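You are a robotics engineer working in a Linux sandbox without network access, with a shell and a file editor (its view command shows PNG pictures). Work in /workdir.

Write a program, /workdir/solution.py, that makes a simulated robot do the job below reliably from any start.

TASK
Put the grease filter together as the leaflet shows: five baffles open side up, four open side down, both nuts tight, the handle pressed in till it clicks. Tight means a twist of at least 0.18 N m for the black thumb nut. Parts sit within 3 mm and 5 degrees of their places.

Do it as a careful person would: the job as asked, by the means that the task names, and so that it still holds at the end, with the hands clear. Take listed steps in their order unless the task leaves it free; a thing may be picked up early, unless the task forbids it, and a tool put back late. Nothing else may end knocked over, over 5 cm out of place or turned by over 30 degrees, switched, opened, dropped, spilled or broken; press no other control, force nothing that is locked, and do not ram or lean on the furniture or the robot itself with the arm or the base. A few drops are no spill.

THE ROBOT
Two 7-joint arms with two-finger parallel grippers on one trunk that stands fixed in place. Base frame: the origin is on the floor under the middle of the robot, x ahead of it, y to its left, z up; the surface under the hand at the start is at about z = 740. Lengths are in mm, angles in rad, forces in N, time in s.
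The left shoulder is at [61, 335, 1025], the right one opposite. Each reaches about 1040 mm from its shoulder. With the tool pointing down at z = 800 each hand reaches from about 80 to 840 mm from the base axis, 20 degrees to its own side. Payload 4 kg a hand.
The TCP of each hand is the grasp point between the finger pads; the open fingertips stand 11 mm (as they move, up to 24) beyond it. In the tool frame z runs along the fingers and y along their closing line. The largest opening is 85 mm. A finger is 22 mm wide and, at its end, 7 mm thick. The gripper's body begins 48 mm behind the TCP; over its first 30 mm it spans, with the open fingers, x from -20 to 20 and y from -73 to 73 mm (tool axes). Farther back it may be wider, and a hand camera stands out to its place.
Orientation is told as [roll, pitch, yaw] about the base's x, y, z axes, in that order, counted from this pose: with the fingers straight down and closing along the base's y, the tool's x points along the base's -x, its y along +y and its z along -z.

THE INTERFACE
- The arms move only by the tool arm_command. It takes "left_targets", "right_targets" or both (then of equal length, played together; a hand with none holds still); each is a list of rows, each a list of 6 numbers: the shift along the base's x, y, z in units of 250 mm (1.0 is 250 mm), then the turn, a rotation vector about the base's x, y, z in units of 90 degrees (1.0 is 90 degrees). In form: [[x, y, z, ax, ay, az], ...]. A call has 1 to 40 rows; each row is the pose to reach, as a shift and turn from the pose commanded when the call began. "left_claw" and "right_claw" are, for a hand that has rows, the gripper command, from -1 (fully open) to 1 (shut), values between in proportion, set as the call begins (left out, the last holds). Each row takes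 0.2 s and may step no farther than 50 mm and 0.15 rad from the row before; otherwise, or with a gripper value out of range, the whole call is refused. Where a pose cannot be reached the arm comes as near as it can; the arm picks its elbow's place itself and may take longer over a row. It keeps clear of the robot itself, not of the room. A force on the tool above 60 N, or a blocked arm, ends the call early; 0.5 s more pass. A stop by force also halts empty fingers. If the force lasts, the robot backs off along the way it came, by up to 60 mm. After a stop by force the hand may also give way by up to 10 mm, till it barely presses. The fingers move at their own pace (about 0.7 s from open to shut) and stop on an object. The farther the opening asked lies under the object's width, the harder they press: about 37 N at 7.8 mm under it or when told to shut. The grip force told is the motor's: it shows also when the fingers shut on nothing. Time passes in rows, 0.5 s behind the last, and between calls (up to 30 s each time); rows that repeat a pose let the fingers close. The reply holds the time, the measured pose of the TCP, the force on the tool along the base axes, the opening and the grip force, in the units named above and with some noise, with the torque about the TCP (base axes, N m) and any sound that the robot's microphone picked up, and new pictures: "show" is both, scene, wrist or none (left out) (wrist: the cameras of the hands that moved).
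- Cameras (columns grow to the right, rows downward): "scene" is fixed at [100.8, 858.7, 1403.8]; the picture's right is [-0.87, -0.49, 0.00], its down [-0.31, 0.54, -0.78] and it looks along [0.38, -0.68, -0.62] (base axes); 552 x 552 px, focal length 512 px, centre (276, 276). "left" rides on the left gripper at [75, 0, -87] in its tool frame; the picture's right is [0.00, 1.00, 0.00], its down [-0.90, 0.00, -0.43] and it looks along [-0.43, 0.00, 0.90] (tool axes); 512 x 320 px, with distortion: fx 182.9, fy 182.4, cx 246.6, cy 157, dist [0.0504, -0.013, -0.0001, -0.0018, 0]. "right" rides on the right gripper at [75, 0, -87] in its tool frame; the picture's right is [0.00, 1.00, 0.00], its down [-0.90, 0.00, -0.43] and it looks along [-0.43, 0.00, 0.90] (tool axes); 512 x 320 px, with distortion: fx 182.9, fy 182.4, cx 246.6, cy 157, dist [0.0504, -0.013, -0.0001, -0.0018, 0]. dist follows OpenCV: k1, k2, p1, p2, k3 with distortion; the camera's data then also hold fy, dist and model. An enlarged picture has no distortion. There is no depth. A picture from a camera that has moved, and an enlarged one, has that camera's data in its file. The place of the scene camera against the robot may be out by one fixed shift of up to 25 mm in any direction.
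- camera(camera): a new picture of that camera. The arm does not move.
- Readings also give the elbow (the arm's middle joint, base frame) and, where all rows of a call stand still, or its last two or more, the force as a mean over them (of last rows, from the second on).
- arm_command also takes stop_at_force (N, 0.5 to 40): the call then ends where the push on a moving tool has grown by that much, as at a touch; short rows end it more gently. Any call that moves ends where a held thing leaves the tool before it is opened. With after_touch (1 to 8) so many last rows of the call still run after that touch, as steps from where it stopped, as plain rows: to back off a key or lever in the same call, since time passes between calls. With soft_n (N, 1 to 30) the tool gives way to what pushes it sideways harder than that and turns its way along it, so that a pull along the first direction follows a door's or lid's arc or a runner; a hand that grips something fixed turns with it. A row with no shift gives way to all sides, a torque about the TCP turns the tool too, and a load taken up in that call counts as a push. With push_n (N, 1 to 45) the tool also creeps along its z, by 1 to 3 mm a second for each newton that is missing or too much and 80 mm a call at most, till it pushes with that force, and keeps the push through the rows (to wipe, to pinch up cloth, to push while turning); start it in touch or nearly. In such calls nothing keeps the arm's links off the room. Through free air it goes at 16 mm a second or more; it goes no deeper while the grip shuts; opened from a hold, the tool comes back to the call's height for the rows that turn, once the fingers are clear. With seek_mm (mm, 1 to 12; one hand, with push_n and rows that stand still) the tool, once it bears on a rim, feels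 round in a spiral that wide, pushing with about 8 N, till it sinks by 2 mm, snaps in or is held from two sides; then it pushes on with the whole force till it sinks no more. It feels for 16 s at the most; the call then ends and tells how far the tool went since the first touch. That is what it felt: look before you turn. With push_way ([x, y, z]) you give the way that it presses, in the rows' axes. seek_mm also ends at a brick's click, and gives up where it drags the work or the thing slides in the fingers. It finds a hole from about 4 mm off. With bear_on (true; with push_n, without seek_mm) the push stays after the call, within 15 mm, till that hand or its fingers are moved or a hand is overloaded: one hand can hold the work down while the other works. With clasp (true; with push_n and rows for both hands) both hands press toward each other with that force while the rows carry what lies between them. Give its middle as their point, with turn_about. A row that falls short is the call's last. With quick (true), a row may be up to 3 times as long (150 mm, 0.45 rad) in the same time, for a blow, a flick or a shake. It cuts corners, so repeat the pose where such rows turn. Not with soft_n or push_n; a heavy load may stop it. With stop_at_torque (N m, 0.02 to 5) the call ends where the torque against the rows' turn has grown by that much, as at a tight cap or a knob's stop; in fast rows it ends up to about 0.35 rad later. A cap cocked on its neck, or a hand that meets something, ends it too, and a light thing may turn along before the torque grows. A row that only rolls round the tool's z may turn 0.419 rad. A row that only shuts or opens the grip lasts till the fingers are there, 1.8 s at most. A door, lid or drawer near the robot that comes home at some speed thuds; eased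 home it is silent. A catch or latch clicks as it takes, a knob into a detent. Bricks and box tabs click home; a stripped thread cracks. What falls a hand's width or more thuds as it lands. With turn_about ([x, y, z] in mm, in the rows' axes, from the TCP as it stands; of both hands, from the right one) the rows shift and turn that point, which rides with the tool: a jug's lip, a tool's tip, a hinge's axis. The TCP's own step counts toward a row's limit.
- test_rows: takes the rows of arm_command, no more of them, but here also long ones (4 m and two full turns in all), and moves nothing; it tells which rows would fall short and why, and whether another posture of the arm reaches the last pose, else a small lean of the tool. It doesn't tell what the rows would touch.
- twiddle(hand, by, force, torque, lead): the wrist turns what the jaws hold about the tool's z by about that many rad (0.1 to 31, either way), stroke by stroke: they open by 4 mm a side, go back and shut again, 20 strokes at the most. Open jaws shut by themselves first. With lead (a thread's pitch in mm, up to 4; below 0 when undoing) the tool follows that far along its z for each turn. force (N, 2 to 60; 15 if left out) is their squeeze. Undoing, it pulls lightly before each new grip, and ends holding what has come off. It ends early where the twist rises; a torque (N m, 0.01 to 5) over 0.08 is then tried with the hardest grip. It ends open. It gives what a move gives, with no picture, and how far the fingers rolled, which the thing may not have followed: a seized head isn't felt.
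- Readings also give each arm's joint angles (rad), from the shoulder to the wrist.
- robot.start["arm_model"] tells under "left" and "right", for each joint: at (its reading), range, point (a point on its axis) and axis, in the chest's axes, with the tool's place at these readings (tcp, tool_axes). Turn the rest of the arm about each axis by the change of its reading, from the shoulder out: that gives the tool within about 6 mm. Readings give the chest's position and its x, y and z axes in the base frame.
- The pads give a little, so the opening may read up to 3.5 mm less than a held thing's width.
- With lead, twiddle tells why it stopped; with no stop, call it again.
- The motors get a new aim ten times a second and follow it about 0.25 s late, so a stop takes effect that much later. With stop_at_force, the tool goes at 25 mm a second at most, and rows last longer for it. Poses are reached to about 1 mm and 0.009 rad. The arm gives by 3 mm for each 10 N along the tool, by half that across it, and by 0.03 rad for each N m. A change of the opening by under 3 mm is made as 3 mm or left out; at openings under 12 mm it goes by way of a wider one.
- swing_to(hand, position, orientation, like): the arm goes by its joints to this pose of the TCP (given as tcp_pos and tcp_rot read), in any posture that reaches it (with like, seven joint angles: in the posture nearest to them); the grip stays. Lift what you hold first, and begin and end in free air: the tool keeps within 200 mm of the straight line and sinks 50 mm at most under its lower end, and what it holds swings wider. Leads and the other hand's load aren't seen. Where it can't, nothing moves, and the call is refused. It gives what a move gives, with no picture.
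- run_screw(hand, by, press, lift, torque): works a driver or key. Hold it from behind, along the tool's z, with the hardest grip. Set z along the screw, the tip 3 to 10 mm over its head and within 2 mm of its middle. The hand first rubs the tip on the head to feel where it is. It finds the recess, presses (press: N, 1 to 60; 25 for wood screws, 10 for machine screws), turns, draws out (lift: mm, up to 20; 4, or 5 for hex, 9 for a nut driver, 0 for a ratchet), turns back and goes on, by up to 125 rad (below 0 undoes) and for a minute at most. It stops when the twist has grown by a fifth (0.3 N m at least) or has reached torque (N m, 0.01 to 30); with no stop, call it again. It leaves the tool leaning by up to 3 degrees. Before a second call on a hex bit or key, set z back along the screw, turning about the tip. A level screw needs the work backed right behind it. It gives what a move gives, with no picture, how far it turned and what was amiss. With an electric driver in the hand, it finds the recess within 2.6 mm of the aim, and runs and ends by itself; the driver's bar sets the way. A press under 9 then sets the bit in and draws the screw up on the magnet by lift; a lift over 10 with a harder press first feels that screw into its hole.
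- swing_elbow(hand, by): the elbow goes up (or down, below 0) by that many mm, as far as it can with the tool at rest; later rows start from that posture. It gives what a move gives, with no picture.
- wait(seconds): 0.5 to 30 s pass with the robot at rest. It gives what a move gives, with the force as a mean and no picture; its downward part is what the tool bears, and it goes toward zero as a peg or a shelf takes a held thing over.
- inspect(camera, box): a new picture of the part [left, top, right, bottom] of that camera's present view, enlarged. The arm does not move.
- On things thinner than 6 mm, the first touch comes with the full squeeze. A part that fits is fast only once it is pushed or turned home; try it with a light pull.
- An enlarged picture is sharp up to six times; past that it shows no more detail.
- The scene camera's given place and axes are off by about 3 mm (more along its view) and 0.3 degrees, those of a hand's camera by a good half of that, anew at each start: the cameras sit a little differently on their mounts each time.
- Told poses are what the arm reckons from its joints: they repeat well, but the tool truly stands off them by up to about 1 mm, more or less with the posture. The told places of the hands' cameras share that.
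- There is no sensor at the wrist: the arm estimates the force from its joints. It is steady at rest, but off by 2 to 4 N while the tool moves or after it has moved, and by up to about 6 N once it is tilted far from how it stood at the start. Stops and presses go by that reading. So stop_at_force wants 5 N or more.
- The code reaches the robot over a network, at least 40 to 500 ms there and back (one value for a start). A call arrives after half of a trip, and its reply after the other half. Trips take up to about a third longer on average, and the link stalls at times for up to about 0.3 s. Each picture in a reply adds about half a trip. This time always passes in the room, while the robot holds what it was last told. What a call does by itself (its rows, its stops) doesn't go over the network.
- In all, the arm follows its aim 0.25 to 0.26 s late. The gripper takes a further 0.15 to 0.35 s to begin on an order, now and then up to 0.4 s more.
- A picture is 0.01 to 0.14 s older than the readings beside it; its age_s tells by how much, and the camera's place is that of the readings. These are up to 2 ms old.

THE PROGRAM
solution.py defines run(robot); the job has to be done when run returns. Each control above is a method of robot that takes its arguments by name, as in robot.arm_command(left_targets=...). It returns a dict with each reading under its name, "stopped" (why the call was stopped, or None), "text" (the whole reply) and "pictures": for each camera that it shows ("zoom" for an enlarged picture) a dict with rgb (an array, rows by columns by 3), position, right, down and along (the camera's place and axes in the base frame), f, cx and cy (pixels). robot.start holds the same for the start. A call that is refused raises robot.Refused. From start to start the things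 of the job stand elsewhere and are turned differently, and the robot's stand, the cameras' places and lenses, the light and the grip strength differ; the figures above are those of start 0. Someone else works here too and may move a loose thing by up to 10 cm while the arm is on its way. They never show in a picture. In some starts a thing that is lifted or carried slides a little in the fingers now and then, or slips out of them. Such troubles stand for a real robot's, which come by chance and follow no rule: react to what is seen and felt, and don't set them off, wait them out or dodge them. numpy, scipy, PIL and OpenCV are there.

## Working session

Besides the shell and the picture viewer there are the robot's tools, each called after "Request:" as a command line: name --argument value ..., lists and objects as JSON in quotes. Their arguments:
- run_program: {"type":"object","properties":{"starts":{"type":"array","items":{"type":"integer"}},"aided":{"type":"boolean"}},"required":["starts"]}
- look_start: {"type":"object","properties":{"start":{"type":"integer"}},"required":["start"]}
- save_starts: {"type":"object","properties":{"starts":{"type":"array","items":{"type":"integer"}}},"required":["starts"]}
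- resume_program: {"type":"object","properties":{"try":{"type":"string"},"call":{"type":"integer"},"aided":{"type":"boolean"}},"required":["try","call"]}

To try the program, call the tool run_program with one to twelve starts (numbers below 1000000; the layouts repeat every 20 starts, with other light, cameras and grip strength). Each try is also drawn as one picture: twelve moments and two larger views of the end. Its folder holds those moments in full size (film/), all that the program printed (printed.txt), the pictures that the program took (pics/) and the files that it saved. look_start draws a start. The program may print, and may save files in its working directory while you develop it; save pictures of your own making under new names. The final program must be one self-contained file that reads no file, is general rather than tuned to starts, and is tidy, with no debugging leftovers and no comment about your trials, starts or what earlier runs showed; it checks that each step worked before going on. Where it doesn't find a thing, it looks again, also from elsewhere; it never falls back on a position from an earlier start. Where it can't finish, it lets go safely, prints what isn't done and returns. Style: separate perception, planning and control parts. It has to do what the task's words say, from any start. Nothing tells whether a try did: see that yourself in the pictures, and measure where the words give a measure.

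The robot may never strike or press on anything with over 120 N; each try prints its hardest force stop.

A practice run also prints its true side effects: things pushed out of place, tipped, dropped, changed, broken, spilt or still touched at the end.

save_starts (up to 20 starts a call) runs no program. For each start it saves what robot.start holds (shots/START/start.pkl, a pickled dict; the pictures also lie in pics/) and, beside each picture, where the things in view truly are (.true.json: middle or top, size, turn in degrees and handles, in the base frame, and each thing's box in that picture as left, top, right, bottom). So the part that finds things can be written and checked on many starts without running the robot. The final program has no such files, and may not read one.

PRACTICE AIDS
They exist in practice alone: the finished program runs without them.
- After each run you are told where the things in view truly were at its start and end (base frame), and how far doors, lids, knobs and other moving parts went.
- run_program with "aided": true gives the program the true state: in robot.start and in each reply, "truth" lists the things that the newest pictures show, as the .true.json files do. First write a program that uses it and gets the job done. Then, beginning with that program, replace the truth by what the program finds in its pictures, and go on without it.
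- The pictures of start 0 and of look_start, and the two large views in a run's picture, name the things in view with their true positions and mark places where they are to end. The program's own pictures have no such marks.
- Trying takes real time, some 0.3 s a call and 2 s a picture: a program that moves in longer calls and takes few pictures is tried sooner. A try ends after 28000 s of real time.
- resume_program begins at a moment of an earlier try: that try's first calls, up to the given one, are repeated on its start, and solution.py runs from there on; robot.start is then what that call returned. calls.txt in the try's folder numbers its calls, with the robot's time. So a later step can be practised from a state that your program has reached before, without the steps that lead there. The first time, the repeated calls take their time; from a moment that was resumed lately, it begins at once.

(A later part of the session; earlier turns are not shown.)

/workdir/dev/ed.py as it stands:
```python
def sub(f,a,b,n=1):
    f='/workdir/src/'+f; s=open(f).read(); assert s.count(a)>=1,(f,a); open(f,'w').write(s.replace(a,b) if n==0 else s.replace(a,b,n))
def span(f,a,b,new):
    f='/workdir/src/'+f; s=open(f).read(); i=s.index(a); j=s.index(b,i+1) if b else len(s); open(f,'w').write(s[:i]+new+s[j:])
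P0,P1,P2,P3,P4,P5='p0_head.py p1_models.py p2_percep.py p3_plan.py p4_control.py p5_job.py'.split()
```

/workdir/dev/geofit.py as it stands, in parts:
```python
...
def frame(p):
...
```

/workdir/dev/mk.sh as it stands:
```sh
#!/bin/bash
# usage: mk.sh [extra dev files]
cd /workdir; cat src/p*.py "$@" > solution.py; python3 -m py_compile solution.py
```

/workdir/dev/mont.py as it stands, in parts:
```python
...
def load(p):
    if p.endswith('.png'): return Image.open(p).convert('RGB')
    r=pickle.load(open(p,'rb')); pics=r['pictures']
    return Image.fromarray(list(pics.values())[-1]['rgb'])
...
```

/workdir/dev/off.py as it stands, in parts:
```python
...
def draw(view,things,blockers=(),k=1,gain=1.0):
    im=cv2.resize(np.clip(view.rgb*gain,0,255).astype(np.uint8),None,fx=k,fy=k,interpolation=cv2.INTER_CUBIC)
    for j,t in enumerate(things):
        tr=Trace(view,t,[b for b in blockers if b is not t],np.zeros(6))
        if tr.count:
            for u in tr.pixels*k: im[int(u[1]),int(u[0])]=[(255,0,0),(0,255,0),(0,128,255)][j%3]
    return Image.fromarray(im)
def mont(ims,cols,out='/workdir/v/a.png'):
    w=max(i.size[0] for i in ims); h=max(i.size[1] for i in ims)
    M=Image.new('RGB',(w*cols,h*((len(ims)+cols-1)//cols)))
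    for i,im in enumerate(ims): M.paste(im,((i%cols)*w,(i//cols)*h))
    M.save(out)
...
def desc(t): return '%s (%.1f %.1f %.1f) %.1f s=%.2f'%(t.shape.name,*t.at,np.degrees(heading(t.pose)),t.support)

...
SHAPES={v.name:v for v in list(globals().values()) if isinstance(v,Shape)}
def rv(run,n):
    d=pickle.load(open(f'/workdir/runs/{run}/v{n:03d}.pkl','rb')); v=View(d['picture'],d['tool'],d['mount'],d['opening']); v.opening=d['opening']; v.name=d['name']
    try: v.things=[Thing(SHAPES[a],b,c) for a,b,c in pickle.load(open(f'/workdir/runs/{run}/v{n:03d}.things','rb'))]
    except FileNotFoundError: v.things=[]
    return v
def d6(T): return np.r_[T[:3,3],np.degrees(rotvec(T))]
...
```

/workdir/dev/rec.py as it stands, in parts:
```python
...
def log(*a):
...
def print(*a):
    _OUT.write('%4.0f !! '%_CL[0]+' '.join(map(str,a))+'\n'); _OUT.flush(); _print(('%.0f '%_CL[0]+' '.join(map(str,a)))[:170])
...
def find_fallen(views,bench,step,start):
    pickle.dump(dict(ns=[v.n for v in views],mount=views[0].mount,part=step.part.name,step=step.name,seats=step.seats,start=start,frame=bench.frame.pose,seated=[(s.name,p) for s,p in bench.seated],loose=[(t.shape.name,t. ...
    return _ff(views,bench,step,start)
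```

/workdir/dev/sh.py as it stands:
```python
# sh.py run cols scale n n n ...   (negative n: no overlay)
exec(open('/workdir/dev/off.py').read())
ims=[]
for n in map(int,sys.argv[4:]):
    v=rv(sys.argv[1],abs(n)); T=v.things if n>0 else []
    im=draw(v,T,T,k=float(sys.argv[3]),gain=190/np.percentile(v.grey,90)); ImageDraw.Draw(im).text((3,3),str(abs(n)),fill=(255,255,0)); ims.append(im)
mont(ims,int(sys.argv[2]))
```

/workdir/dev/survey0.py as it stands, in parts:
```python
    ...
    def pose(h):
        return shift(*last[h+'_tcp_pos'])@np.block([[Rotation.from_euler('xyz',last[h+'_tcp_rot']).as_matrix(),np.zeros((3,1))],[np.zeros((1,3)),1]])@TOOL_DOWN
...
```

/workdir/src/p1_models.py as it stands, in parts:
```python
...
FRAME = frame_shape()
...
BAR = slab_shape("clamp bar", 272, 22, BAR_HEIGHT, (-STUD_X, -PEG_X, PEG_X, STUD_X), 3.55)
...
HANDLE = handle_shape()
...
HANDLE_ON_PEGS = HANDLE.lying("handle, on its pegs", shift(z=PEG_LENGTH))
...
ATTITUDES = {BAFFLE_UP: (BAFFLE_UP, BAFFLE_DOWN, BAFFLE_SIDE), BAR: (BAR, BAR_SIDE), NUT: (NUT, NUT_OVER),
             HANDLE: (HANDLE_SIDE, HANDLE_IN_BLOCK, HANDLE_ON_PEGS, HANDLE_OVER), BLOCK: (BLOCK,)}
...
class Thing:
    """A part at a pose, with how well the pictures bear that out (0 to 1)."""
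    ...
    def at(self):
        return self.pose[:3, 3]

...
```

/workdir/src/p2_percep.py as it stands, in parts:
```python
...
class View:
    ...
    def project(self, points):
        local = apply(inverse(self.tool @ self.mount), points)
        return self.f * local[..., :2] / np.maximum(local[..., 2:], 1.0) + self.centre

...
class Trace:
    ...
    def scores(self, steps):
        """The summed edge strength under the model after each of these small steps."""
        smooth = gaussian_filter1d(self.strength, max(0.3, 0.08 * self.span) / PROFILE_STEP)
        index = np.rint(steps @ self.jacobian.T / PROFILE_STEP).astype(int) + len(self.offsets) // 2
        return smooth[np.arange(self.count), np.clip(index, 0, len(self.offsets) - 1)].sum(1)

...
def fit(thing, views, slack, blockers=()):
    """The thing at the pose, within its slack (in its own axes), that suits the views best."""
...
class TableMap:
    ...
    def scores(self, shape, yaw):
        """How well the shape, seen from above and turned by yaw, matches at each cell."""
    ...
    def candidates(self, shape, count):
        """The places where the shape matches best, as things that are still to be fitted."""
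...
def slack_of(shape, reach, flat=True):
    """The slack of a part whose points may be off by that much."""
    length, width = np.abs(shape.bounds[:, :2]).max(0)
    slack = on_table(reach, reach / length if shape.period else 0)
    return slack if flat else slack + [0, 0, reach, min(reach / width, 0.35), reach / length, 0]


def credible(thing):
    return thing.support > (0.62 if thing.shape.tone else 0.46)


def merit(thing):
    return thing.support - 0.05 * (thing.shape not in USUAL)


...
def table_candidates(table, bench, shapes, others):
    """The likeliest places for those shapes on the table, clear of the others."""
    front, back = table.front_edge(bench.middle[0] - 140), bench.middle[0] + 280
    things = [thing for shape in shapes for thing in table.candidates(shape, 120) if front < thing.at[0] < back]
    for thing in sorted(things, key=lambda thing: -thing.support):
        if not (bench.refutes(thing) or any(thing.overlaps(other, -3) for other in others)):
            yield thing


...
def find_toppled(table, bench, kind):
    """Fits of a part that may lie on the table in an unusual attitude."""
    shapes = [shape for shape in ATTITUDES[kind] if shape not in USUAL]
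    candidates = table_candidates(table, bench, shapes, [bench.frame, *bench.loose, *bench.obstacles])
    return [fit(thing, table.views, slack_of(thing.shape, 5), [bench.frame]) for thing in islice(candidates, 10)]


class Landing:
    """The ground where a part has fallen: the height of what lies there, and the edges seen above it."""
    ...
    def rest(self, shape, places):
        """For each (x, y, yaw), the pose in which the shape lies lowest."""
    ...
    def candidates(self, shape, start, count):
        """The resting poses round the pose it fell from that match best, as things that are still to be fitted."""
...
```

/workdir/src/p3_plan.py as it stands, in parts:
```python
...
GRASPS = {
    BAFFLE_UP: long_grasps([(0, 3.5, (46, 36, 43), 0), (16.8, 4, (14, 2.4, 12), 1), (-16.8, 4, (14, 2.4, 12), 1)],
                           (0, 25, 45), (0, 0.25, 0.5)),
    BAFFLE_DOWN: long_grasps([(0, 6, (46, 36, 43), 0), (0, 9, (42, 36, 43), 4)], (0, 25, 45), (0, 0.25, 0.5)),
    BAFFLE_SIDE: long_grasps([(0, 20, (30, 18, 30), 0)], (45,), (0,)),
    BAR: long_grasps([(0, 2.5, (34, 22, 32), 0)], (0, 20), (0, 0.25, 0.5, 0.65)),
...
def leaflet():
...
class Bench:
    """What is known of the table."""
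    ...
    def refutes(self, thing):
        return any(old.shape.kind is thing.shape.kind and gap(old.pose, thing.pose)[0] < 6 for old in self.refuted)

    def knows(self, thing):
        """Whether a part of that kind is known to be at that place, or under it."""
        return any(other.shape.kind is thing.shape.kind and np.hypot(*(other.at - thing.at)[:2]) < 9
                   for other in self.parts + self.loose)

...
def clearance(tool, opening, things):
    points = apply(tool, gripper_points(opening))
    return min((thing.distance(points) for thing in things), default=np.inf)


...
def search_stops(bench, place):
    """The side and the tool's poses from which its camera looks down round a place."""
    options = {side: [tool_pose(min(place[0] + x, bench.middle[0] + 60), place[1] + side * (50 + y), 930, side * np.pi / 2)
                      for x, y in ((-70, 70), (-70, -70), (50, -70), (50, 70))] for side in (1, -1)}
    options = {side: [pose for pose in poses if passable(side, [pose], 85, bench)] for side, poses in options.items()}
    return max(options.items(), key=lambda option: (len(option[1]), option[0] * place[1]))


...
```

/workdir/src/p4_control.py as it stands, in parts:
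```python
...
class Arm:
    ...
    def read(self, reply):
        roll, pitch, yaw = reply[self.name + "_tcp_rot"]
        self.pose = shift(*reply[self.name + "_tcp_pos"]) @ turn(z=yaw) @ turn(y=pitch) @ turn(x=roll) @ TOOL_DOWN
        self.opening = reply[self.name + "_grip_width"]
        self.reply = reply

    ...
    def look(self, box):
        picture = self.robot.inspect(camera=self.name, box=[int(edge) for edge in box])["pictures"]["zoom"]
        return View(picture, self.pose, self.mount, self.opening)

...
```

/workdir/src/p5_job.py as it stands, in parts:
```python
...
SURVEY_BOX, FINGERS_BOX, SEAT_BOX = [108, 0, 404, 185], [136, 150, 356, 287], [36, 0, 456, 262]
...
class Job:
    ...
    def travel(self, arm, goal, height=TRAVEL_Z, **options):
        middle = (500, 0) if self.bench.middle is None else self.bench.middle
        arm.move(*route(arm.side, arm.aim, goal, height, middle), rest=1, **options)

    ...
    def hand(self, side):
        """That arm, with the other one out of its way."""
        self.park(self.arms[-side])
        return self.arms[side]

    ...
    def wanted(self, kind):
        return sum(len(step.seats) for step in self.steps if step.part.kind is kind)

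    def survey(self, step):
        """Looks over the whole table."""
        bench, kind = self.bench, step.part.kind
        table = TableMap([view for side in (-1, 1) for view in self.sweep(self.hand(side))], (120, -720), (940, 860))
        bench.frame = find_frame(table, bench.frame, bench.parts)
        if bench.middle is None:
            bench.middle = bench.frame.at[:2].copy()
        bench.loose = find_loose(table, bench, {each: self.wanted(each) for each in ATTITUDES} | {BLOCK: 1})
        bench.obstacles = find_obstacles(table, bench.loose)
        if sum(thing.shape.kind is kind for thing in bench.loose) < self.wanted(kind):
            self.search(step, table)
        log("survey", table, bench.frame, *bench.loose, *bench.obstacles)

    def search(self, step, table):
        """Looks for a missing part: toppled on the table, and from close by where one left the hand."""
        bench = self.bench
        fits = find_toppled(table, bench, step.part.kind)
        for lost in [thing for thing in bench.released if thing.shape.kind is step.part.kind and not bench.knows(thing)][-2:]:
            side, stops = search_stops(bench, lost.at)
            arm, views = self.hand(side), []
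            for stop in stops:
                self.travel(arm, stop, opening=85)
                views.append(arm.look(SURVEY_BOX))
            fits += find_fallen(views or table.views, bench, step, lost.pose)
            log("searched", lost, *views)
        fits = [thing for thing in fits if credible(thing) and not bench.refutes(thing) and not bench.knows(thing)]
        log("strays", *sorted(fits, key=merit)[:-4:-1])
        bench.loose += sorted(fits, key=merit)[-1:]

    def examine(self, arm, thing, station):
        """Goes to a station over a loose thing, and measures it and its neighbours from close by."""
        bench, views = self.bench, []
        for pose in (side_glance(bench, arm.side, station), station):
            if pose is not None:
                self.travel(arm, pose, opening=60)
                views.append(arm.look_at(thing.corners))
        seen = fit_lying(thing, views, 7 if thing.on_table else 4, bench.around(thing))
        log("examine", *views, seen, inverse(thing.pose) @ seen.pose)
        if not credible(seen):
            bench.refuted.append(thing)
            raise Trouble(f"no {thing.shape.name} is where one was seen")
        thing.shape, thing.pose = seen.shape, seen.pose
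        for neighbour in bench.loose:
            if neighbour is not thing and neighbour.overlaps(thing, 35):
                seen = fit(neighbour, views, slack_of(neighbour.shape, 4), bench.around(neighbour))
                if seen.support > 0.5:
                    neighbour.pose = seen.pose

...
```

```bash
cd /workdir; python3 - <<'E'
exec(open('/workdir/dev/ed.py').read())
sub(P2,'''    things = [thing for shape in shapes for thing in table.candidates(shape, 120) if front < thing.at[0] < back]
''','''    things = [thing for shape in shapes for thing in table.candidates(shape, 120)
              if front < thing.at[0] < back and np.hypot(thing.at[0] - 61, abs(thing.at[1]) - 335) < 780]
''')
span(P5,"        if sum(thing.shape.kind is kind for thing in bench.loose) < self.wanted(kind):","    def examine(",'''        self.search(step, table)
        log("survey", table, bench.frame, *bench.loose, *bench.obstacles)

    def search(self, step, table):
        """Looks for a missing part: toppled on the table, and from close by where one left the hand."""
        bench, kind = self.bench, step.part.kind
        present = [thing for thing in bench.loose if thing.shape.kind is kind]
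        doubtful = min(present, key=merit) if len(present) == self.wanted(kind) else None
        if doubtful and doubtful.support > 0.58:
            return
        fits = find_toppled(table, bench, kind)
        for lost in [thing for thing in bench.released if thing.shape.kind is kind and not bench.knows(thing)][-2:]:
            side, stops = search_stops(bench, lost.at)
            arm, views = self.hand(side), []
            for stop in stops:
                self.travel(arm, stop, opening=85)
                views.append(arm.look(SURVEY_BOX))
            fits += find_fallen(views or table.views, bench, step, lost.pose)
            log("searched", lost, *views)
        fits = [thing for thing in fits if credible(thing) and not bench.refutes(thing) and not bench.knows(thing)]
        log("strays", *sorted(fits, key=merit)[:-4:-1])
        stray = max(fits, key=merit, default=None)
        if stray and (not doubtful or merit(stray) > merit(doubtful) + 0.06):
            bench.loose = [thing for thing in bench.loose if thing is not doubtful] + [stray]

''')
sub(P5,'''        """Looks over the whole table."""
        bench, kind = self.bench, step.part.kind
''','''        """Looks over the whole table."""
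        bench = self.bench
''')
sub(P5,"{each: self.wanted(each) for each in ATTITUDES}","{kind: self.wanted(kind) for kind in ATTITUDES}")
E
dev/mk.sh dev/rec.py dev/x_drop.py
```

```text
(no output)
```

Request:
run_program --starts '[45,46,47,49]' --aided true

```text
start 45: the program ran to its end; ended at 2565 s after 1238 calls; force stops 0; side effects: none; picture: runs/029_start45/film.png
truly, at the start (base frame, mm): 
truly, at the end (base frame, mm): filter frame middle [580.0, -94.0, 768.0], turned -4.0 degrees; steel baffle middle [481.0, -86.0, 752.0], turned 176.0 degrees; steel baffle middle [681.0, -100.0, 752.0], turned 176.0 degrees; steel baffle middle [531.0, -90.0, 752.0], turned 176.0 degrees; steel baffle middle [631.0, -97.0, 752.0], turned 176.0 degrees; steel baffle middle [580.0, -94.0, 752.0], turned -4.0 degrees; steel baffle middle [504.0, -88.0, 761.0], turned -4.0 degrees; steel baffle middle [656.0, -99.0, 761.0], turned 176.0 degrees; steel baffle middle [555.0, -92.0, 761.0], turned -4.0 degrees; steel baffle middle [605.0, -95.0, 761.0], turned -4.0 degrees; clamp bar middle [580.0, -94.0, 777.0], turned 176.0 degrees; black thumb nut middle [453.0, -84.0, 790.0], turned 116.0 degrees; black thumb nut middle [706.0, -103.0, 790.0], turned -45.0 degrees; black filter handle middle [515.0, -170.0, 790.0], turned -165.0 degrees; rinse aid box middle [644.0, 585.0, 825.0], turned -90.0 degrees; handle block middle [376.0, -407.0, 747.0], turned -110.0 degrees
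362 Setback with the inner baffles, open side up: the left arm stopped: stopped in row 6 (left hand): the held thing left the tool; the commanded pose is now the measured
956 Setback with the baffles, open side down: the right arm stopped: stopped in row 7 (right hand): the held thing left the tool; the commanded pose is now the measured o
solution.py:1766: RuntimeWarning: invalid value encountered in arccos
  if isinstance(x,Plan): return 'side %d cost %.1f %s grasp %s tilt %.0f w %.0f seat %s'%(x.side,x.cost,_fmt(x.thing),apply(x.grasp.tool,[0,0,23]),np.degrees(np.arccos(-x.grasp.tool[2,2])),x.grasp.width,x.seat[:3,3])+(' handover' if x.second else '')+(' in seat' if x.in_seat else '')
1558 Setback with the thumb nuts: the grip is not as wide as the nut
2101 Setback with the handle: no part for the handle is to be seen
2183 Setback with the handle: no part for the handle is to be seen
2264 Setback with the handle: no part for the handle is to be seen
2347 Setback with the handle: no part for the handle is to be seen
2452 Setback with the handle: no handle, upside down is where one was seen
2558 Setback with the handle: the fingers met something on their way to the handle, upside down
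2559 Given up: the handle could not be fitted
2565 Not done: handle
real 2273 s, cpu 566 s, 398 pictures

start 46: the program ran to its end; ended at 2432 s after 1112 calls; force stops 0; side effects: none; picture: runs/029_start46/film.png
truly, at the start (base frame, mm): 
truly, at the end (base frame, mm): filter frame middle [503.0, 82.0, 768.0], turned 91.0 degrees; steel baffle middle [507.0, -18.0, 752.0], turned -88.0 degrees; steel baffle middle [500.0, 182.0, 752.0], turned -89.0 degrees; steel baffle middle [504.0, 31.0, 752.0], turned -89.0 degrees; steel baffle middle [504.0, 81.0, 752.0], turned -89.0 degrees; steel baffle middle [503.0, 131.0, 752.0], turned 91.0 degrees; steel baffle middle [501.0, 157.0, 761.0], turned -89.0 degrees; steel baffle middle [505.0, 7.0, 761.0], turned -89.0 degrees; steel baffle middle [503.0, 107.0, 761.0], turned -89.0 degrees; steel baffle middle [504.0, 56.0, 761.0], turned -89.0 degrees; clamp bar middle [504.0, 81.0, 777.0], turned -88.0 degrees; black thumb nut middle [500.0, 209.0, 790.0], turned 51.0 degrees; black thumb nut middle [466.0, -26.0, 759.0], turned 1.0 degrees; black filter handle middle [232.0, -148.0, 747.0], turned 107.0 degrees; short white divider middle [424.0, -600.0, 768.0], turned 90.0 degrees; long black divider middle [372.0, -600.0, 768.0], turned -90.0 degrees
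376 Setback with the inner baffles, open side up: the grip is not as wide as the baffle, open side up
1880 Setback with the thumb nuts: no part for the thumb nuts is to be seen
1989 Setback with the thumb nuts: no part for the thumb nuts is to be seen
2099 Setback with the thumb nuts: the seats of the thumb nuts are out of reach
2206 Setback with the thumb nuts: no part for the thumb nuts is to be seen
2312 Setback with the thumb nuts: no part for the thumb nuts is to be seen
2421 Setback with the thumb nuts: the seats of the thumb nuts are out of reach
2421 Given up: the thumb nuts could not be fitted
2432 Not done: thumb nuts; handle
real 1999 s, cpu 544 s, 387 pictures

start 47: the program ran to its end; ended at 1272 s after 676 calls; force stops 0; side effects: none; picture: runs/029_start47/film.png
truly, at the start (base frame, mm): 
truly, at the end (base frame, mm): filter frame middle [557.0, 29.0, 768.0], turned -90.0 degrees; steel baffle middle [558.0, -72.0, 752.0], turned -90.0 degrees; steel baffle middle [556.0, 128.0, 752.0], turned -90.0 degrees; steel baffle middle [557.0, -22.0, 752.0], turned -90.0 degrees; steel baffle middle [558.0, 78.0, 752.0], turned 90.0 degrees; steel baffle middle [557.0, 28.0, 752.0], turned 90.0 degrees; steel baffle middle [557.0, 105.0, 761.0], turned -90.0 degrees; steel baffle middle [556.0, -47.0, 761.0], turned -90.0 degrees; steel baffle middle [556.0, 54.0, 761.0], turned -90.0 degrees; steel baffle middle [558.0, 3.0, 761.0], turned -90.0 degrees; clamp bar middle [481.0, 126.0, 779.0], turned 88.0 degrees; black thumb nut middle [533.0, 397.0, 747.0], turned 93.0 degrees; black thumb nut middle [344.0, -107.0, 747.0], turned 65.0 degrees; black filter handle middle [416.0, -407.0, 747.0], turned -172.0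 degrees; long black divider middle [472.0, -650.0, 768.0], turned -90.0 degrees; short white divider middle [524.0, -650.0, 768.0], turned 90.0 degrees
790 Setback with the clamp bar: the seats of the clamp bar are out of reach
883 Setback with the clamp bar: the seats of the clamp bar are out of reach
977 Setback with the clamp bar: the seats of the clamp bar are out of reach
1073 Setback with the clamp bar: the seats of the clamp bar are out of reach
1166 Setback with the clamp bar: the seats of the clamp bar are out of reach
1260 Setback with the clamp bar: the seats of the clamp bar are out of reach
1260 Given up: the clamp bar could not be fitted
1272 Not done: clamp bar; thumb nuts; handle
real 1058 s, cpu 330 s, 224 pictures

start 49: the program ran to its end; ended at 2437 s after 1171 calls; force stops 0; side effects: none; picture: runs/029_start49/film.png
truly, at the start (base frame, mm): filter frame middle [486.0, 23.0, 768.0], turned -92.0 degrees; steel baffle middle [339.0, 209.0, 749.0], turned -98.0 degrees; steel baffle middle [449.0, 283.0, 749.0], turned -87.0 degrees; steel baffle middle [350.0, 519.0, 749.0], turned -178.0 degrees; steel baffle middle [508.0, 406.0, 749.0], turned 89.0 degrees; steel baffle middle [551.0, 508.0, 749.0], turned -103.0 degrees; steel baffle middle [534.0, -160.0, 749.0], turned -95.0 degrees; steel baffle middle [468.0, -246.0, 749.0], turned -92.0 degrees; steel baffle middle [461.0, -310.0, 749.0], turned -90.0 degrees; steel baffle middle [465.0, -369.0, 749.0], turned -90.0 degrees; clamp bar middle [236.0, 396.0, 746.0], turned -88.0 degrees; black thumb nut middle [479.0, 202.0, 747.0], turned 117.0 degrees; black thumb nut middle [288.0, 68.0, 747.0], turned -109.0 degrees; black filter handle middle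 [432.0, -443.0, 747.0], turned 172.0 degrees; leaflet middle [714.0, 147.0, 873.0], turned -90.0 degrees; handle block middle [300.0, -300.0, 747.0], turned -90.0 degrees
truly, at the end (base frame, mm): filter frame middle [484.0, 24.0, 768.0], turned -92.0 degrees; steel baffle middle [488.0, 123.0, 752.0], turned -92.0 degrees; steel baffle middle [482.0, -77.0, 752.0], turned -92.0 degrees; steel baffle middle [486.0, 73.0, 752.0], turned -92.0 degrees; steel baffle middle [483.0, -26.0, 752.0], turned 88.0 degrees; steel baffle middle [484.0, 24.0, 752.0], turned -92.0 degrees; steel baffle middle [481.0, -51.0, 761.0], turned -92.0 degrees; steel baffle middle [487.0, 100.0, 761.0], turned -92.0 degrees; steel baffle middle [485.0, 49.0, 761.0], turned -92.0 degrees; steel baffle middle [484.0, -2.0, 761.0], turned -92.0 degrees; clamp bar middle [484.0, 24.0, 777.0], turned -92.0 degrees; black thumb nut middle [480.0, -103.0, 790.0], turned 76.0 degrees; black thumb nut middle [489.0, 151.0, 790.0], turned -19.0 degrees; black filter handle middle [484.0, 24.0, 794.0], turned -92.0 degrees; short white divider middle [424.0, -650.0, 768.0], turned 90.0 degrees; long black divider middle [372.0, -650.0, 768.0], turned -90.0 degrees
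346 Setback with the inner baffles, open side up: the baffle, open side up does not sit in the fingers as it should
447 Setback with the inner baffles, open side up: the grip is not as wide as the baffle, open side up
solution.py:1766: RuntimeWarning: invalid value encountered in arccos
  if isinstance(x,Plan): return 'side %d cost %.1f %s grasp %s tilt %.0f w %.0f seat %s'%(x.side,x.cost,_fmt(x.thing),apply(x.grasp.tool,[0,0,23]),np.degrees(np.arccos(-x.grasp.tool[2,2])),x.grasp.width,x.seat[:3,3])+(' handover' if x.second else '')+(' in seat' if x.in_seat else '')
2437 The filter is assembled.
real 2134 s, cpu 503 s, 343 pictures
```

```bash
cd /workdir; for s in 45 46 47 49; do echo == $s; grep -E 'DROP|strays|!!' runs/029_start$s/log.txt | sed -e 's/baffle, open side //; s/Setback with the [^:]*://' | awk '/strays/{sub(/> <[^>]*>(\(up[^)]*\))?$/,">")} {print}' | cut -c1-175 | awk '!/out of reach|no part/' | head -24; done
```

```text
== 45
  60 strays
 122 DROP up [483.8 -57.9 818.3]
 206 strays <up [486.5 -30.9 766.6] -92.2 s=0.79>(up [-29.  -1.]) <up [486.5 -30.9 766.6] 87.8 s=0.79>(up [29.  1.]) <up [486.5 -31.  766.5] -92.3 s=0.79>(up [-29.  -1.])
 362 !!  the left arm stopped: stopped in row 6 (left hand): the held thing left the tool; the commanded pose is now the measured one
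 576 DROP down [653.5 -94.5 785.1] [653, -95, 774] yaw -5 tilt 172
 685 strays <down [651.2 -93.5 765.6] -95.1 s=0.91>(up [-14.  -3.]) <down [650.4 -94.8 766.9] -95.5 s=0.70>(up [-10.  -6.]) <down [656.7 -94.8 772.6] -95.2 s=0.64>(up [-11.  3
 769 DROP down [580.6 -96.2 818.2] [581, -100, 772] yaw 177 tilt 169
 878 strays <down [ 581.  -100.6  767.4] 86.5 s=0.65>(up [-8.  0.]) <down [546.5 -86.3 774.7] 83.7 s=0.56>(up [ 3. 16.]) <up [544.8 -75.3 771.5] -94.8 s=0.54>(up [ -4. -20.])
 956 !!  the right arm stopped: stopped in row 7 (right hand): the held thing left the tool; the commanded pose is now the measured one
1193 DROP nut [ 662.1 -101.1  817.9] [650, -103, 790] yaw -14 tilt 0
1263 strays <nut [ 648.6 -103.6  781.6] 21.6 s=0.90>(up [-8. -4.]) <nut [ 648.7 -103.5  781.6] 20.9 s=0.90>(up [-6. -3.]) <nut [ 649.3 -103.7  781.4] 15.3 s=0.89>(up [-2. -7.]
1558 !!  the grip is not as wide as the nut
1650 DROP nut [409.6 -14.8 818. ] [404, -12, 747] yaw 153 tilt 0
2034 DROP handle, upright [ 537.8 -149.5  814. ] [515, -170, 790] yaw -165 tilt 0
2101 strays
2183 strays
2264 strays
2347 strays
2428 strays <handle, upside down [ 447.9 -144.8  766.2] -94.3 s=0.63>(up [-2. -6.])
2452 !!  no handle, upside down is where one was seen
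2527 strays <handle, upside down [ 448.5 -139.5  770.3] -94.7 s=0.62>(up [-2. -7.])
2558 !!  the fingers met something on their way to the handle, upside down
2559 !! Given up: the handle could not be fitted
2565 !! Not done: handle
== 46
 227 DROP up [503.9  30.4 785.2]
 324 strays <up [504.3  31.9 741.6] -178.8 s=0.72> <down [502.5  31.6 740. ] 1.3 s=0.57>
 376 !!  the grip is not as wide as the up
 502 DROP up [504.1  81.5 784.8]
 622 strays <up [503.6  81.9 742.5] -179.1 s=0.68> <up [517.7 -17.5 771.8] -178.3 s=0.56>(up [-8. -7.]) <down [504.   20.5 773.4] -180.0 s=0.54>(up [-10.  35.])
 672 DROP up [452.9 246.8 818.1]
 998 DROP down [503.1  55.7 817.6] [501, 17, 783] yaw -87 tilt 178
1114 strays <down [500.1  18.2 773.7] 2.6 s=0.90>(up [-4.  1.]) <down [500.1  18.2 773.7] -177.3 s=0.89>(up [ 4. -2.]) <baffle, on its side [513.  -27.  768.5] 0.9 s=0.61>(up 
1222 DROP clamp bar [452.1 144.3 817.8] [432, 173, 779] yaw -97 tilt 4
1315 strays <clamp bar [431.1 173.6 772.2] -96.6 s=0.82>(up [7. 2.]) <clamp bar [431.1 173.6 772.4] -96.6 s=0.81>(up [7. 2.]) <clamp bar [419.6  83.4 777.7] -96.8 s=0.59>(up [
1388 DROP nut [389.3 167.3 818.4] [348, 150, 747] yaw 102 tilt 0
1780 DROP nut [504.3 -43.9 818. ] [466, -26, 759] yaw 1 tilt 90
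1880 strays
1989 strays
2099 strays <nut, upside down [731.4 -10.1 739.7] -19.9 s=0.63>
2206 strays
2312 strays
2421 strays <nut, upside down [730.4 -10.7 739.7] 32.5 s=0.63>
2421 !! Given up: the thumb nuts could not be fitted
2432 !! Not done: thumb nuts; handle
== 47
 460 DROP down [557.6 -32.9 818.1] [558, -63, 780] yaw -91 tilt 170
 551 strays <down [557.9 -62.  771. ] -1.6 s=0.90>(up [ 4. 15.]) <down [556.3  -4.5 772.8] -0.7 s=0.57>(up [ -6. -13.]) <down [556.3  37.9 775.6] 179.3 s=0.53>(up [ 10. -38.])
 705 DROP clamp bar [503.6  95.7 817.8] [481, 126, 779] yaw 88 tilt 3
 790 strays <clamp bar [481.8 124.7 772.4] 88.0 s=0.68>(up [-5.  1.]) <clamp bar [480.6 124.7 772. ] 88.0 s=0.67>(up [-5.  9.]) <clamp bar [477.2  34.3 774.4] -92.4 s=0.49>(up
 883 strays <clamp bar [482.6 124.9 772.1] 88.2 s=0.77>(up [-5. -4.]) <clamp bar [482.1 124.9 772.1] 88.1 s=0.76>(up [-6.  0.])
 977 strays <clamp bar [482.2 124.8 772.2] -91.8 s=0.75>(up [5. 1.]) <clamp bar [482.  124.8 772.2] 88.2 s=0.75>(up [-6.  0.]) <clamp bar [480.9  34.4 772.9] -91.4 s=0.51>(up 
1073 strays <clamp bar [482.  124.7 772.2] 88.1 s=0.76>(up [-5. -1.]) <clamp bar [482.1 124.7 772.1] -91.9 s=0.76>(up [5. 2.]) <clamp bar [480.   34.4 774.1] 88.4 s=0.50>(up [
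1166 strays <clamp bar [482.4 125.1 772. ] 88.3 s=0.76>(up [-6. -3.]) <clamp bar [482.4 125.1 772.1] -91.7 s=0.76>(up [6. 4.]) <clamp bar [480.   34.5 775.5] -91.6 s=0.48>(up 
1260 strays <clamp bar [482.4 124.8 772. ] -91.9 s=0.75>(up [5. 2.]) <clamp bar [482.7 124.7 772. ] -91.9 s=0.75>(up [5. 5.]) <clamp bar [482.5 118.  772.4] -91.9 s=0.47>(up [
1260 !! Given up: the clamp bar could not be fitted
1272 !! Not done: clamp bar; thumb nuts; handle
== 49
 115 DROP up [424.9   5.3 818.1] [425, 35, 778] yaw -107 tilt 18
 199 strays <up [422.4  35.4 769.7] 161.0 s=0.76>(up [30.  9.]) <up [422.4  35.5 769.5] 161.0 s=0.76>(up [29. 10.]) <up [422.4  35.4 769.5] -19.1 s=0.76>(up [-29. -10.])
 346 !!  the up does not sit in the fingers as it should
 447 !!  the grip is not as wide as the up
 603 DROP up [484.6  23.1 818.2] [485, 52, 782] yaw -95 tilt 3
 708 strays <up [484.4  52.7 773. ] 175.2 s=0.79>(up [6. 0.]) <up [484.3  52.7 773. ] 175.2 s=0.79>(up [5. 0.]) <down [486.9 112.3 774.6] 178.9 s=0.66>(up [ 8. 34.])
 866 DROP down [482.5 -51.5 784.8] [482, -51, 761] yaw -92 tilt 180
 973 strays <down [481.8 -50.2 752.5] 178.0 s=0.85> <down [482.9 -10.6 774.4] -2.4 s=0.60>(up [ -3. -19.]) <down [480.5 -43.8 764.7] -4.8 s=0.58>(up [-11.  11.])
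1107 DROP down [482.7  -0.9 784.9] [483, -2, 761] yaw -92 tilt 180
1214 strays <down [482.9  -0.9 753. ] 178.0 s=0.88> <up [199.7 439.3 740. ] 90.1 s=0.67>
1271 DROP clamp bar [427.9  87.  818.2] [416, 101, 777] yaw -91 tilt 0
1351 strays <clamp bar [415.9 101.  770.9] 88.9 s=0.86> <clamp bar [415.8 101.  771. ] 88.9 s=0.86>
1411 DROP nut [382.7 -17.6 817.7] [336, -20, 747] yaw -64 tilt 180
1842 DROP nut [483.  139.5 822.3] [483, 133, 790] yaw -13 tilt 0
1924 strays <nut [483.4 132.6 781.9] 105.6 s=0.82>(up [-4. -2.]) <nut [483.7 132.6 781.9] 72.5 s=0.81>(up [-2. -7.]) <nut, upside down [483.3 132.9 786.5] -95.7 s=0.82>
2272 DROP handle, upright [483.9  23.7 827.3] [529, 28, 790] yaw 94 tilt 180
2339 strays <handle, upside down [528.7  28.5 771.6] -85.5 s=0.82> <handle, upside down [528.7  28.8 771.4] -85.6 s=0.82>
2437 !! The filter is assembled.
```

```bash
cd /workdir; show(){ grep -v -e '~' -e '^     <' runs/029_start$1/log.txt | awk -v a=$2 -v b=$3 '$1>=a && $1<=b' | grep -v -e ' frame #' -e survey -e strays -e searched | sed -e 's/baffle, open side //' | cut -c1-175; }; echo D; show 46 324 440; echo E; show 45 1530 1600; echo F; show 49 325 470
```

```text
D
 324 plan side -1 cost 1.5 <up [504.3  31.9 741.6] -178.8 s=0.72> grasp [  0.  -16.8   5.5] tilt 0 w 2 seat [50.  0.  3.]
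 346 examine #60 #61 <up [504.3  30.1 741.6] -179.0 s=0.65> [ 0.   1.8  0.   0.   0.  -0.2]
 351 confirm #62 <up [504.3  29.4 743. ] -178.6 s=0.62> [0.7 0.5 0.  0.  0.  0.1]
 351 plan side 1 cost 2.0 <up [456.5 473.7 740. ] -0.2 s=0.69> grasp [0.  0.  3.8] tilt 0 w 36 seat [0. 0. 3.]
 365 examine #63 #64 <up [455.4 472.1 740. ] -0.3 s=0.68> [-1.1 -1.6  0.   0.   0.  -0.1]
 376 grip l [455.5 472.1 767.2] w=0.0 F=[1.1, -0.2, -0.3] 
 376 !! Setback with the inner baffles, open side up: the grip is not as wide as the up
 440 plan side 1 cost 2.8 <up [447.5 409.7 740. ] 7.4 s=0.75> grasp [  0.  -16.8   5.5] tilt 0 w 2 seat [0. 0. 3.]
E
1541 tightened r [ 702.9 -102.1  808.1] w=41.2 F=[0.5, 0.5, 0.3] he twist at the wrist rose to the torque asked for 38.06 [ 0.8 -0.6 -0.7  0.1  0.3 24.9] [-0.9 -0.5]
1545 confirm #228 <nut [ 703.  -102.7  782.4] 16.5 s=0.96> [-0.3  0.2  0.   0.   0.  -0. ]
1545 plan side -1 cost 1.0 <nut [423.5  70.8 740. ] 0.0 s=0.82> grasp [0. 0. 4.] tilt 0 w 28 seat [127.    0.   42.4]
1551 examine #229 #230 <nut [422.9  70.7 740. ] 0.0 s=0.90> [-0.6 -0.1  0.   0.   0.   0. ]
1558 grip r [423.5  70.8 767.1] w=0.0 F=[-0.9, 3.8, 1.1] 
1558 !! Setback with the thumb nuts: the grip is not as wide as the nut
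F
 328 hold #63 <up [482.6 -28.  817.3] -2.0 s=0.53> [-0.7 -0.8 -0.8  0.   0.3  0. ]
 330 hold #64 <up [483.3 -27.2 784.5] -1.8 s=0.38> [-0.1 -0.2 -0.4 -0.   0.1  0.1]
 342 lowered l [483.6 -26.  777.7] w=36.1 F=[1.1, -0.5, 0.5] touch [-0.3  0.1 -6.7  0.  -0.   0.1]
 343 hold #65 <up [483.6 -27.2 817.7] -2.0 s=0.61> [ 0.1 -0.1 -0.  -0.   0.2  0.1]
 346 hold #66 <up [483.7 -26.5 785.3] -2.0 s=0.33> [ 0.2  0.1  0.  -0.   0.   0. ]
 346 !! Setback with the inner baffles, open side up: the up does not sit in the fingers as it should
 405 plan side 1 cost 2.2 <up [508.6 405.9 740. ] 178.6 s=0.83> grasp [0.  0.  3.8] tilt 0 w 36 seat [-50.   0.   3.]
 437 examine #83 #84 <up [508.  404.9 740. ] 178.6 s=0.60> [ 0.5  1.   0.   0.   0.  -0. ]
 447 grip l [507.6 404.4 766.9] w=2.3 F=[0.2, -0.8, 0.2] 
 447 !! Setback with the inner baffles, open side up: the grip is not as wide as the up
```

```bash
cd /workdir; grep -v '^     <' runs/029_start49/log.txt | awk '/^ 29[0-9] plan|^ 30[0-9] plan|^ 31[0-9] plan/{f=1} f{print; n++} n>22{exit}' | sed -e 's/baffle, open side //' | cut -c1-150; python3 dev/sh.py 029_start49 2 1 63 64 -64 -66
```

```text
 306 plan side 1 cost 2.2 <up [507.8 406.6 740. ] -1.4 s=0.82> grasp [0.  0.  3.8] tilt 0 w 36 seat [-50.   0.   3.]
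 313 examine #60 #61 <up [507.7 405.1 740. ] -1.5 s=0.76> [-0.1 -1.5  0.   0.   0.  -0.1]
       ~[ 0.3 -0.3  0.4 -0.1 -0.1  0.1]
       ~[ 0.4 -0.3  0.2 -0.1 -0.1  0.1]
       ~[-0.1  0.6  0.  -0.1 -0.1  0.1]
 322 grip l [507.3 404.9 766.4] w=36.1 F=[1.3, -0.9, 0.5] 
 324 lifted #62 <up [507.8 405.8 817.9] -1.5 s=0.82>
 328 hold #63 <up [482.6 -28.  817.3] -2.0 s=0.53> [-0.7 -0.8 -0.8  0.   0.3  0. ]
 328 frame #63 <frame [485.1  22.9 740.6] 87.9 s=0.87> [-0.1 -0.2]
 330 hold #64 <up [483.3 -27.2 784.5] -1.8 s=0.38> [-0.1 -0.2 -0.4 -0.   0.1  0.1]
 330 frame #64 <frame [485.1  23.  740.7] 88.0 s=0.90> [0.  0.2]
       ~[ 0.   0.3 -0.1  0.2 -0.1 -0.2]
       ~[-0.5 -0.3 -0.1  0.2 -0.1 -0.2]
       ~[ 0.   0.3  0.2 -0.1  0.3  0.2]
       ~[ 0.1  0.3  0.2 -0.1  0.3  0.2]
       ~[ 0.2 -0.2 -0.5  0.  -0.2 -0.1]
       ~[ 0.2 -0.4  0.5  0.  -0.3 -0.1]
       ~[ 0.1 -0.3  0.3  0.  -0.1  0.1]
       ~[ 0.  -0.2  0.2  0.1 -0.3  0.1]
 342 lowered l [483.6 -26.  777.7] w=36.1 F=[1.1, -0.5, 0.5] touch [-0.3  0.1 -6.7  0.  -0.   0.1]
 343 hold #65 <up [483.6 -27.2 817.7] -2.0 s=0.61> [ 0.1 -0.1 -0.  -0.   0.2  0.1]
 343 frame #65 <frame [485.   23.5 740.5] 87.7 s=0.89> [-0.1  0.5]
 346 hold #66 <up [483.7 -26.5 785.3] -2.0 s=0.33> [ 0.2  0.1  0.  -0.   0.   0. ]
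```

View /workdir/v/a.png

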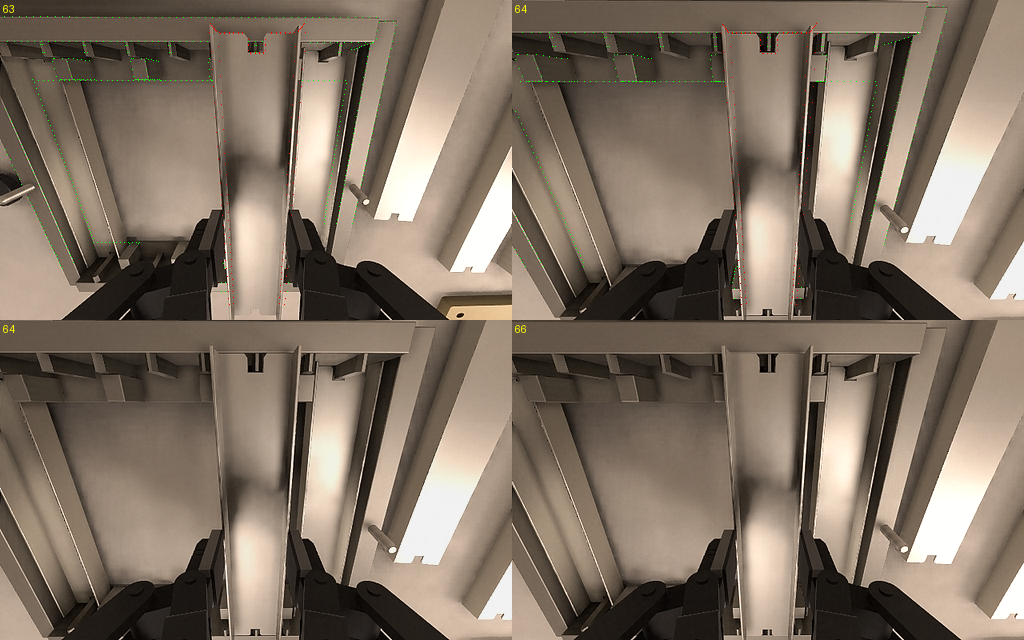

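```bash
cd /workdir; cat >> dev/off.py <<'E'
def rf(run,k):
    d=pickle.load(open(sorted(glob.glob(f'/workdir/runs/{run}/fallen*.pkl'))[k],'rb')); vs=[rv(run,n) for n in d['ns']]
    b=Bench(frame=Thing(FRAME,d['frame']),seated=[(SHAPES[n],p) for n,p in d['seated']],loose=[Thing(SHAPES[n],p) for n,p in d['loose']]); b.middle=b.frame.at[:2].copy()
    step=[s for s in leaflet() if s.name==d['step']][0]; step.seats=d['seats']
    return vs,b,step,d['start']
def log(*a): pass
E
cat > /tmp/t16.py <<'E'
exec(open('/workdir/dev/off.py').read())
vs,b,step,start=rf('029_start45',-1); ims=[]
things=[b.frame,*b.parts]; L=Landing(vs,start[:2,3],things)
p=L.rest(HANDLE_ON_PEGS,np.array([[515,-170,np.radians(-165)]]))[0]; print(d6(p),L.scores(HANDLE_ON_PEGS,p[None]))
f=fit(Thing(HANDLE_ON_PEGS,p),vs,slack_of(HANDLE,4,False),things); print(desc(f))
for sh in ATTITUDES[HANDLE]:
    c=L.candidates(sh,start,3); print(sh.name,[(t.at.round(),L.scores(sh,t.pose[None]).round(2)) for t in c])
for v in vs:
    q=v.project(f.at); ims.append(draw(v,[f],things,k=2,gain=190/np.percentile(v.grey,90)).crop((2*q[0]-150,2*q[1]-150,2*q[0]+150,2*q[1]+150)))
vs,b,step,start=rf('029_start47',-1)
t=max(find_fallen(vs,b,step,start),key=merit); print(desc(t)); b.loose.append(t)
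for g in GRASPS[BAR][:4]: print([round(clearance(t.pose@g.tool,g.approach,[o]),1) for o in (b.frame,*b.parts)])
mont(ims,4)
E
python3 /tmp/t16.py
```

```text
[ 515.   -170.    764.98   -8.22   -1.08 -164.81] [0.23]
handle, on its pegs (514.4 -169.4 769.6) -165.3 s=0.75
handle, on its side [(array([ 657., -148.,  779.]), array([0.34])), (array([513., -33., 774.]), array([0.32])), (array([ 667., -153.,  778.]), array([0.32]))]
handle, in its block [(array([ 630., -202.,  763.]), array([0.46])), (array([ 639., -202.,  763.]), array([0.46])), (array([ 624., -201.,  763.]), array([0.45]))]
handle, on its pegs [(array([ 647., -203.,  768.]), array([0.46])), (array([ 630., -201.,  768.]), array([0.46])), (array([ 639., -202.,  768.]), array([0.45]))]
handle, upside down [(array([ 447., -148.,  770.]), array([0.39])), (array([ 449., -142.,  770.]), array([0.38])), (array([ 607., -199.,  777.]), array([0.35]))]
clamp bar (482.4 124.8 772.0) -91.9 s=0.75
[0.0, 168.0, 14.9, 118.3, 69.0, 23.1, 4.8, 142.5, 42.8, 92.5]
[0.0, 162.2, 14.9, 118.2, 69.2, 23.2, 5.1, 137.5, 42.9, 91.9]
[0.0, 137.5, 15.0, 105.7, 68.2, 23.8, 5.0, 113.1, 41.6, 85.9]
[0.0, 122.8, 15.2, 91.3, 65.5, 24.3, 4.9, 98.3, 39.7, 73.7]
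```

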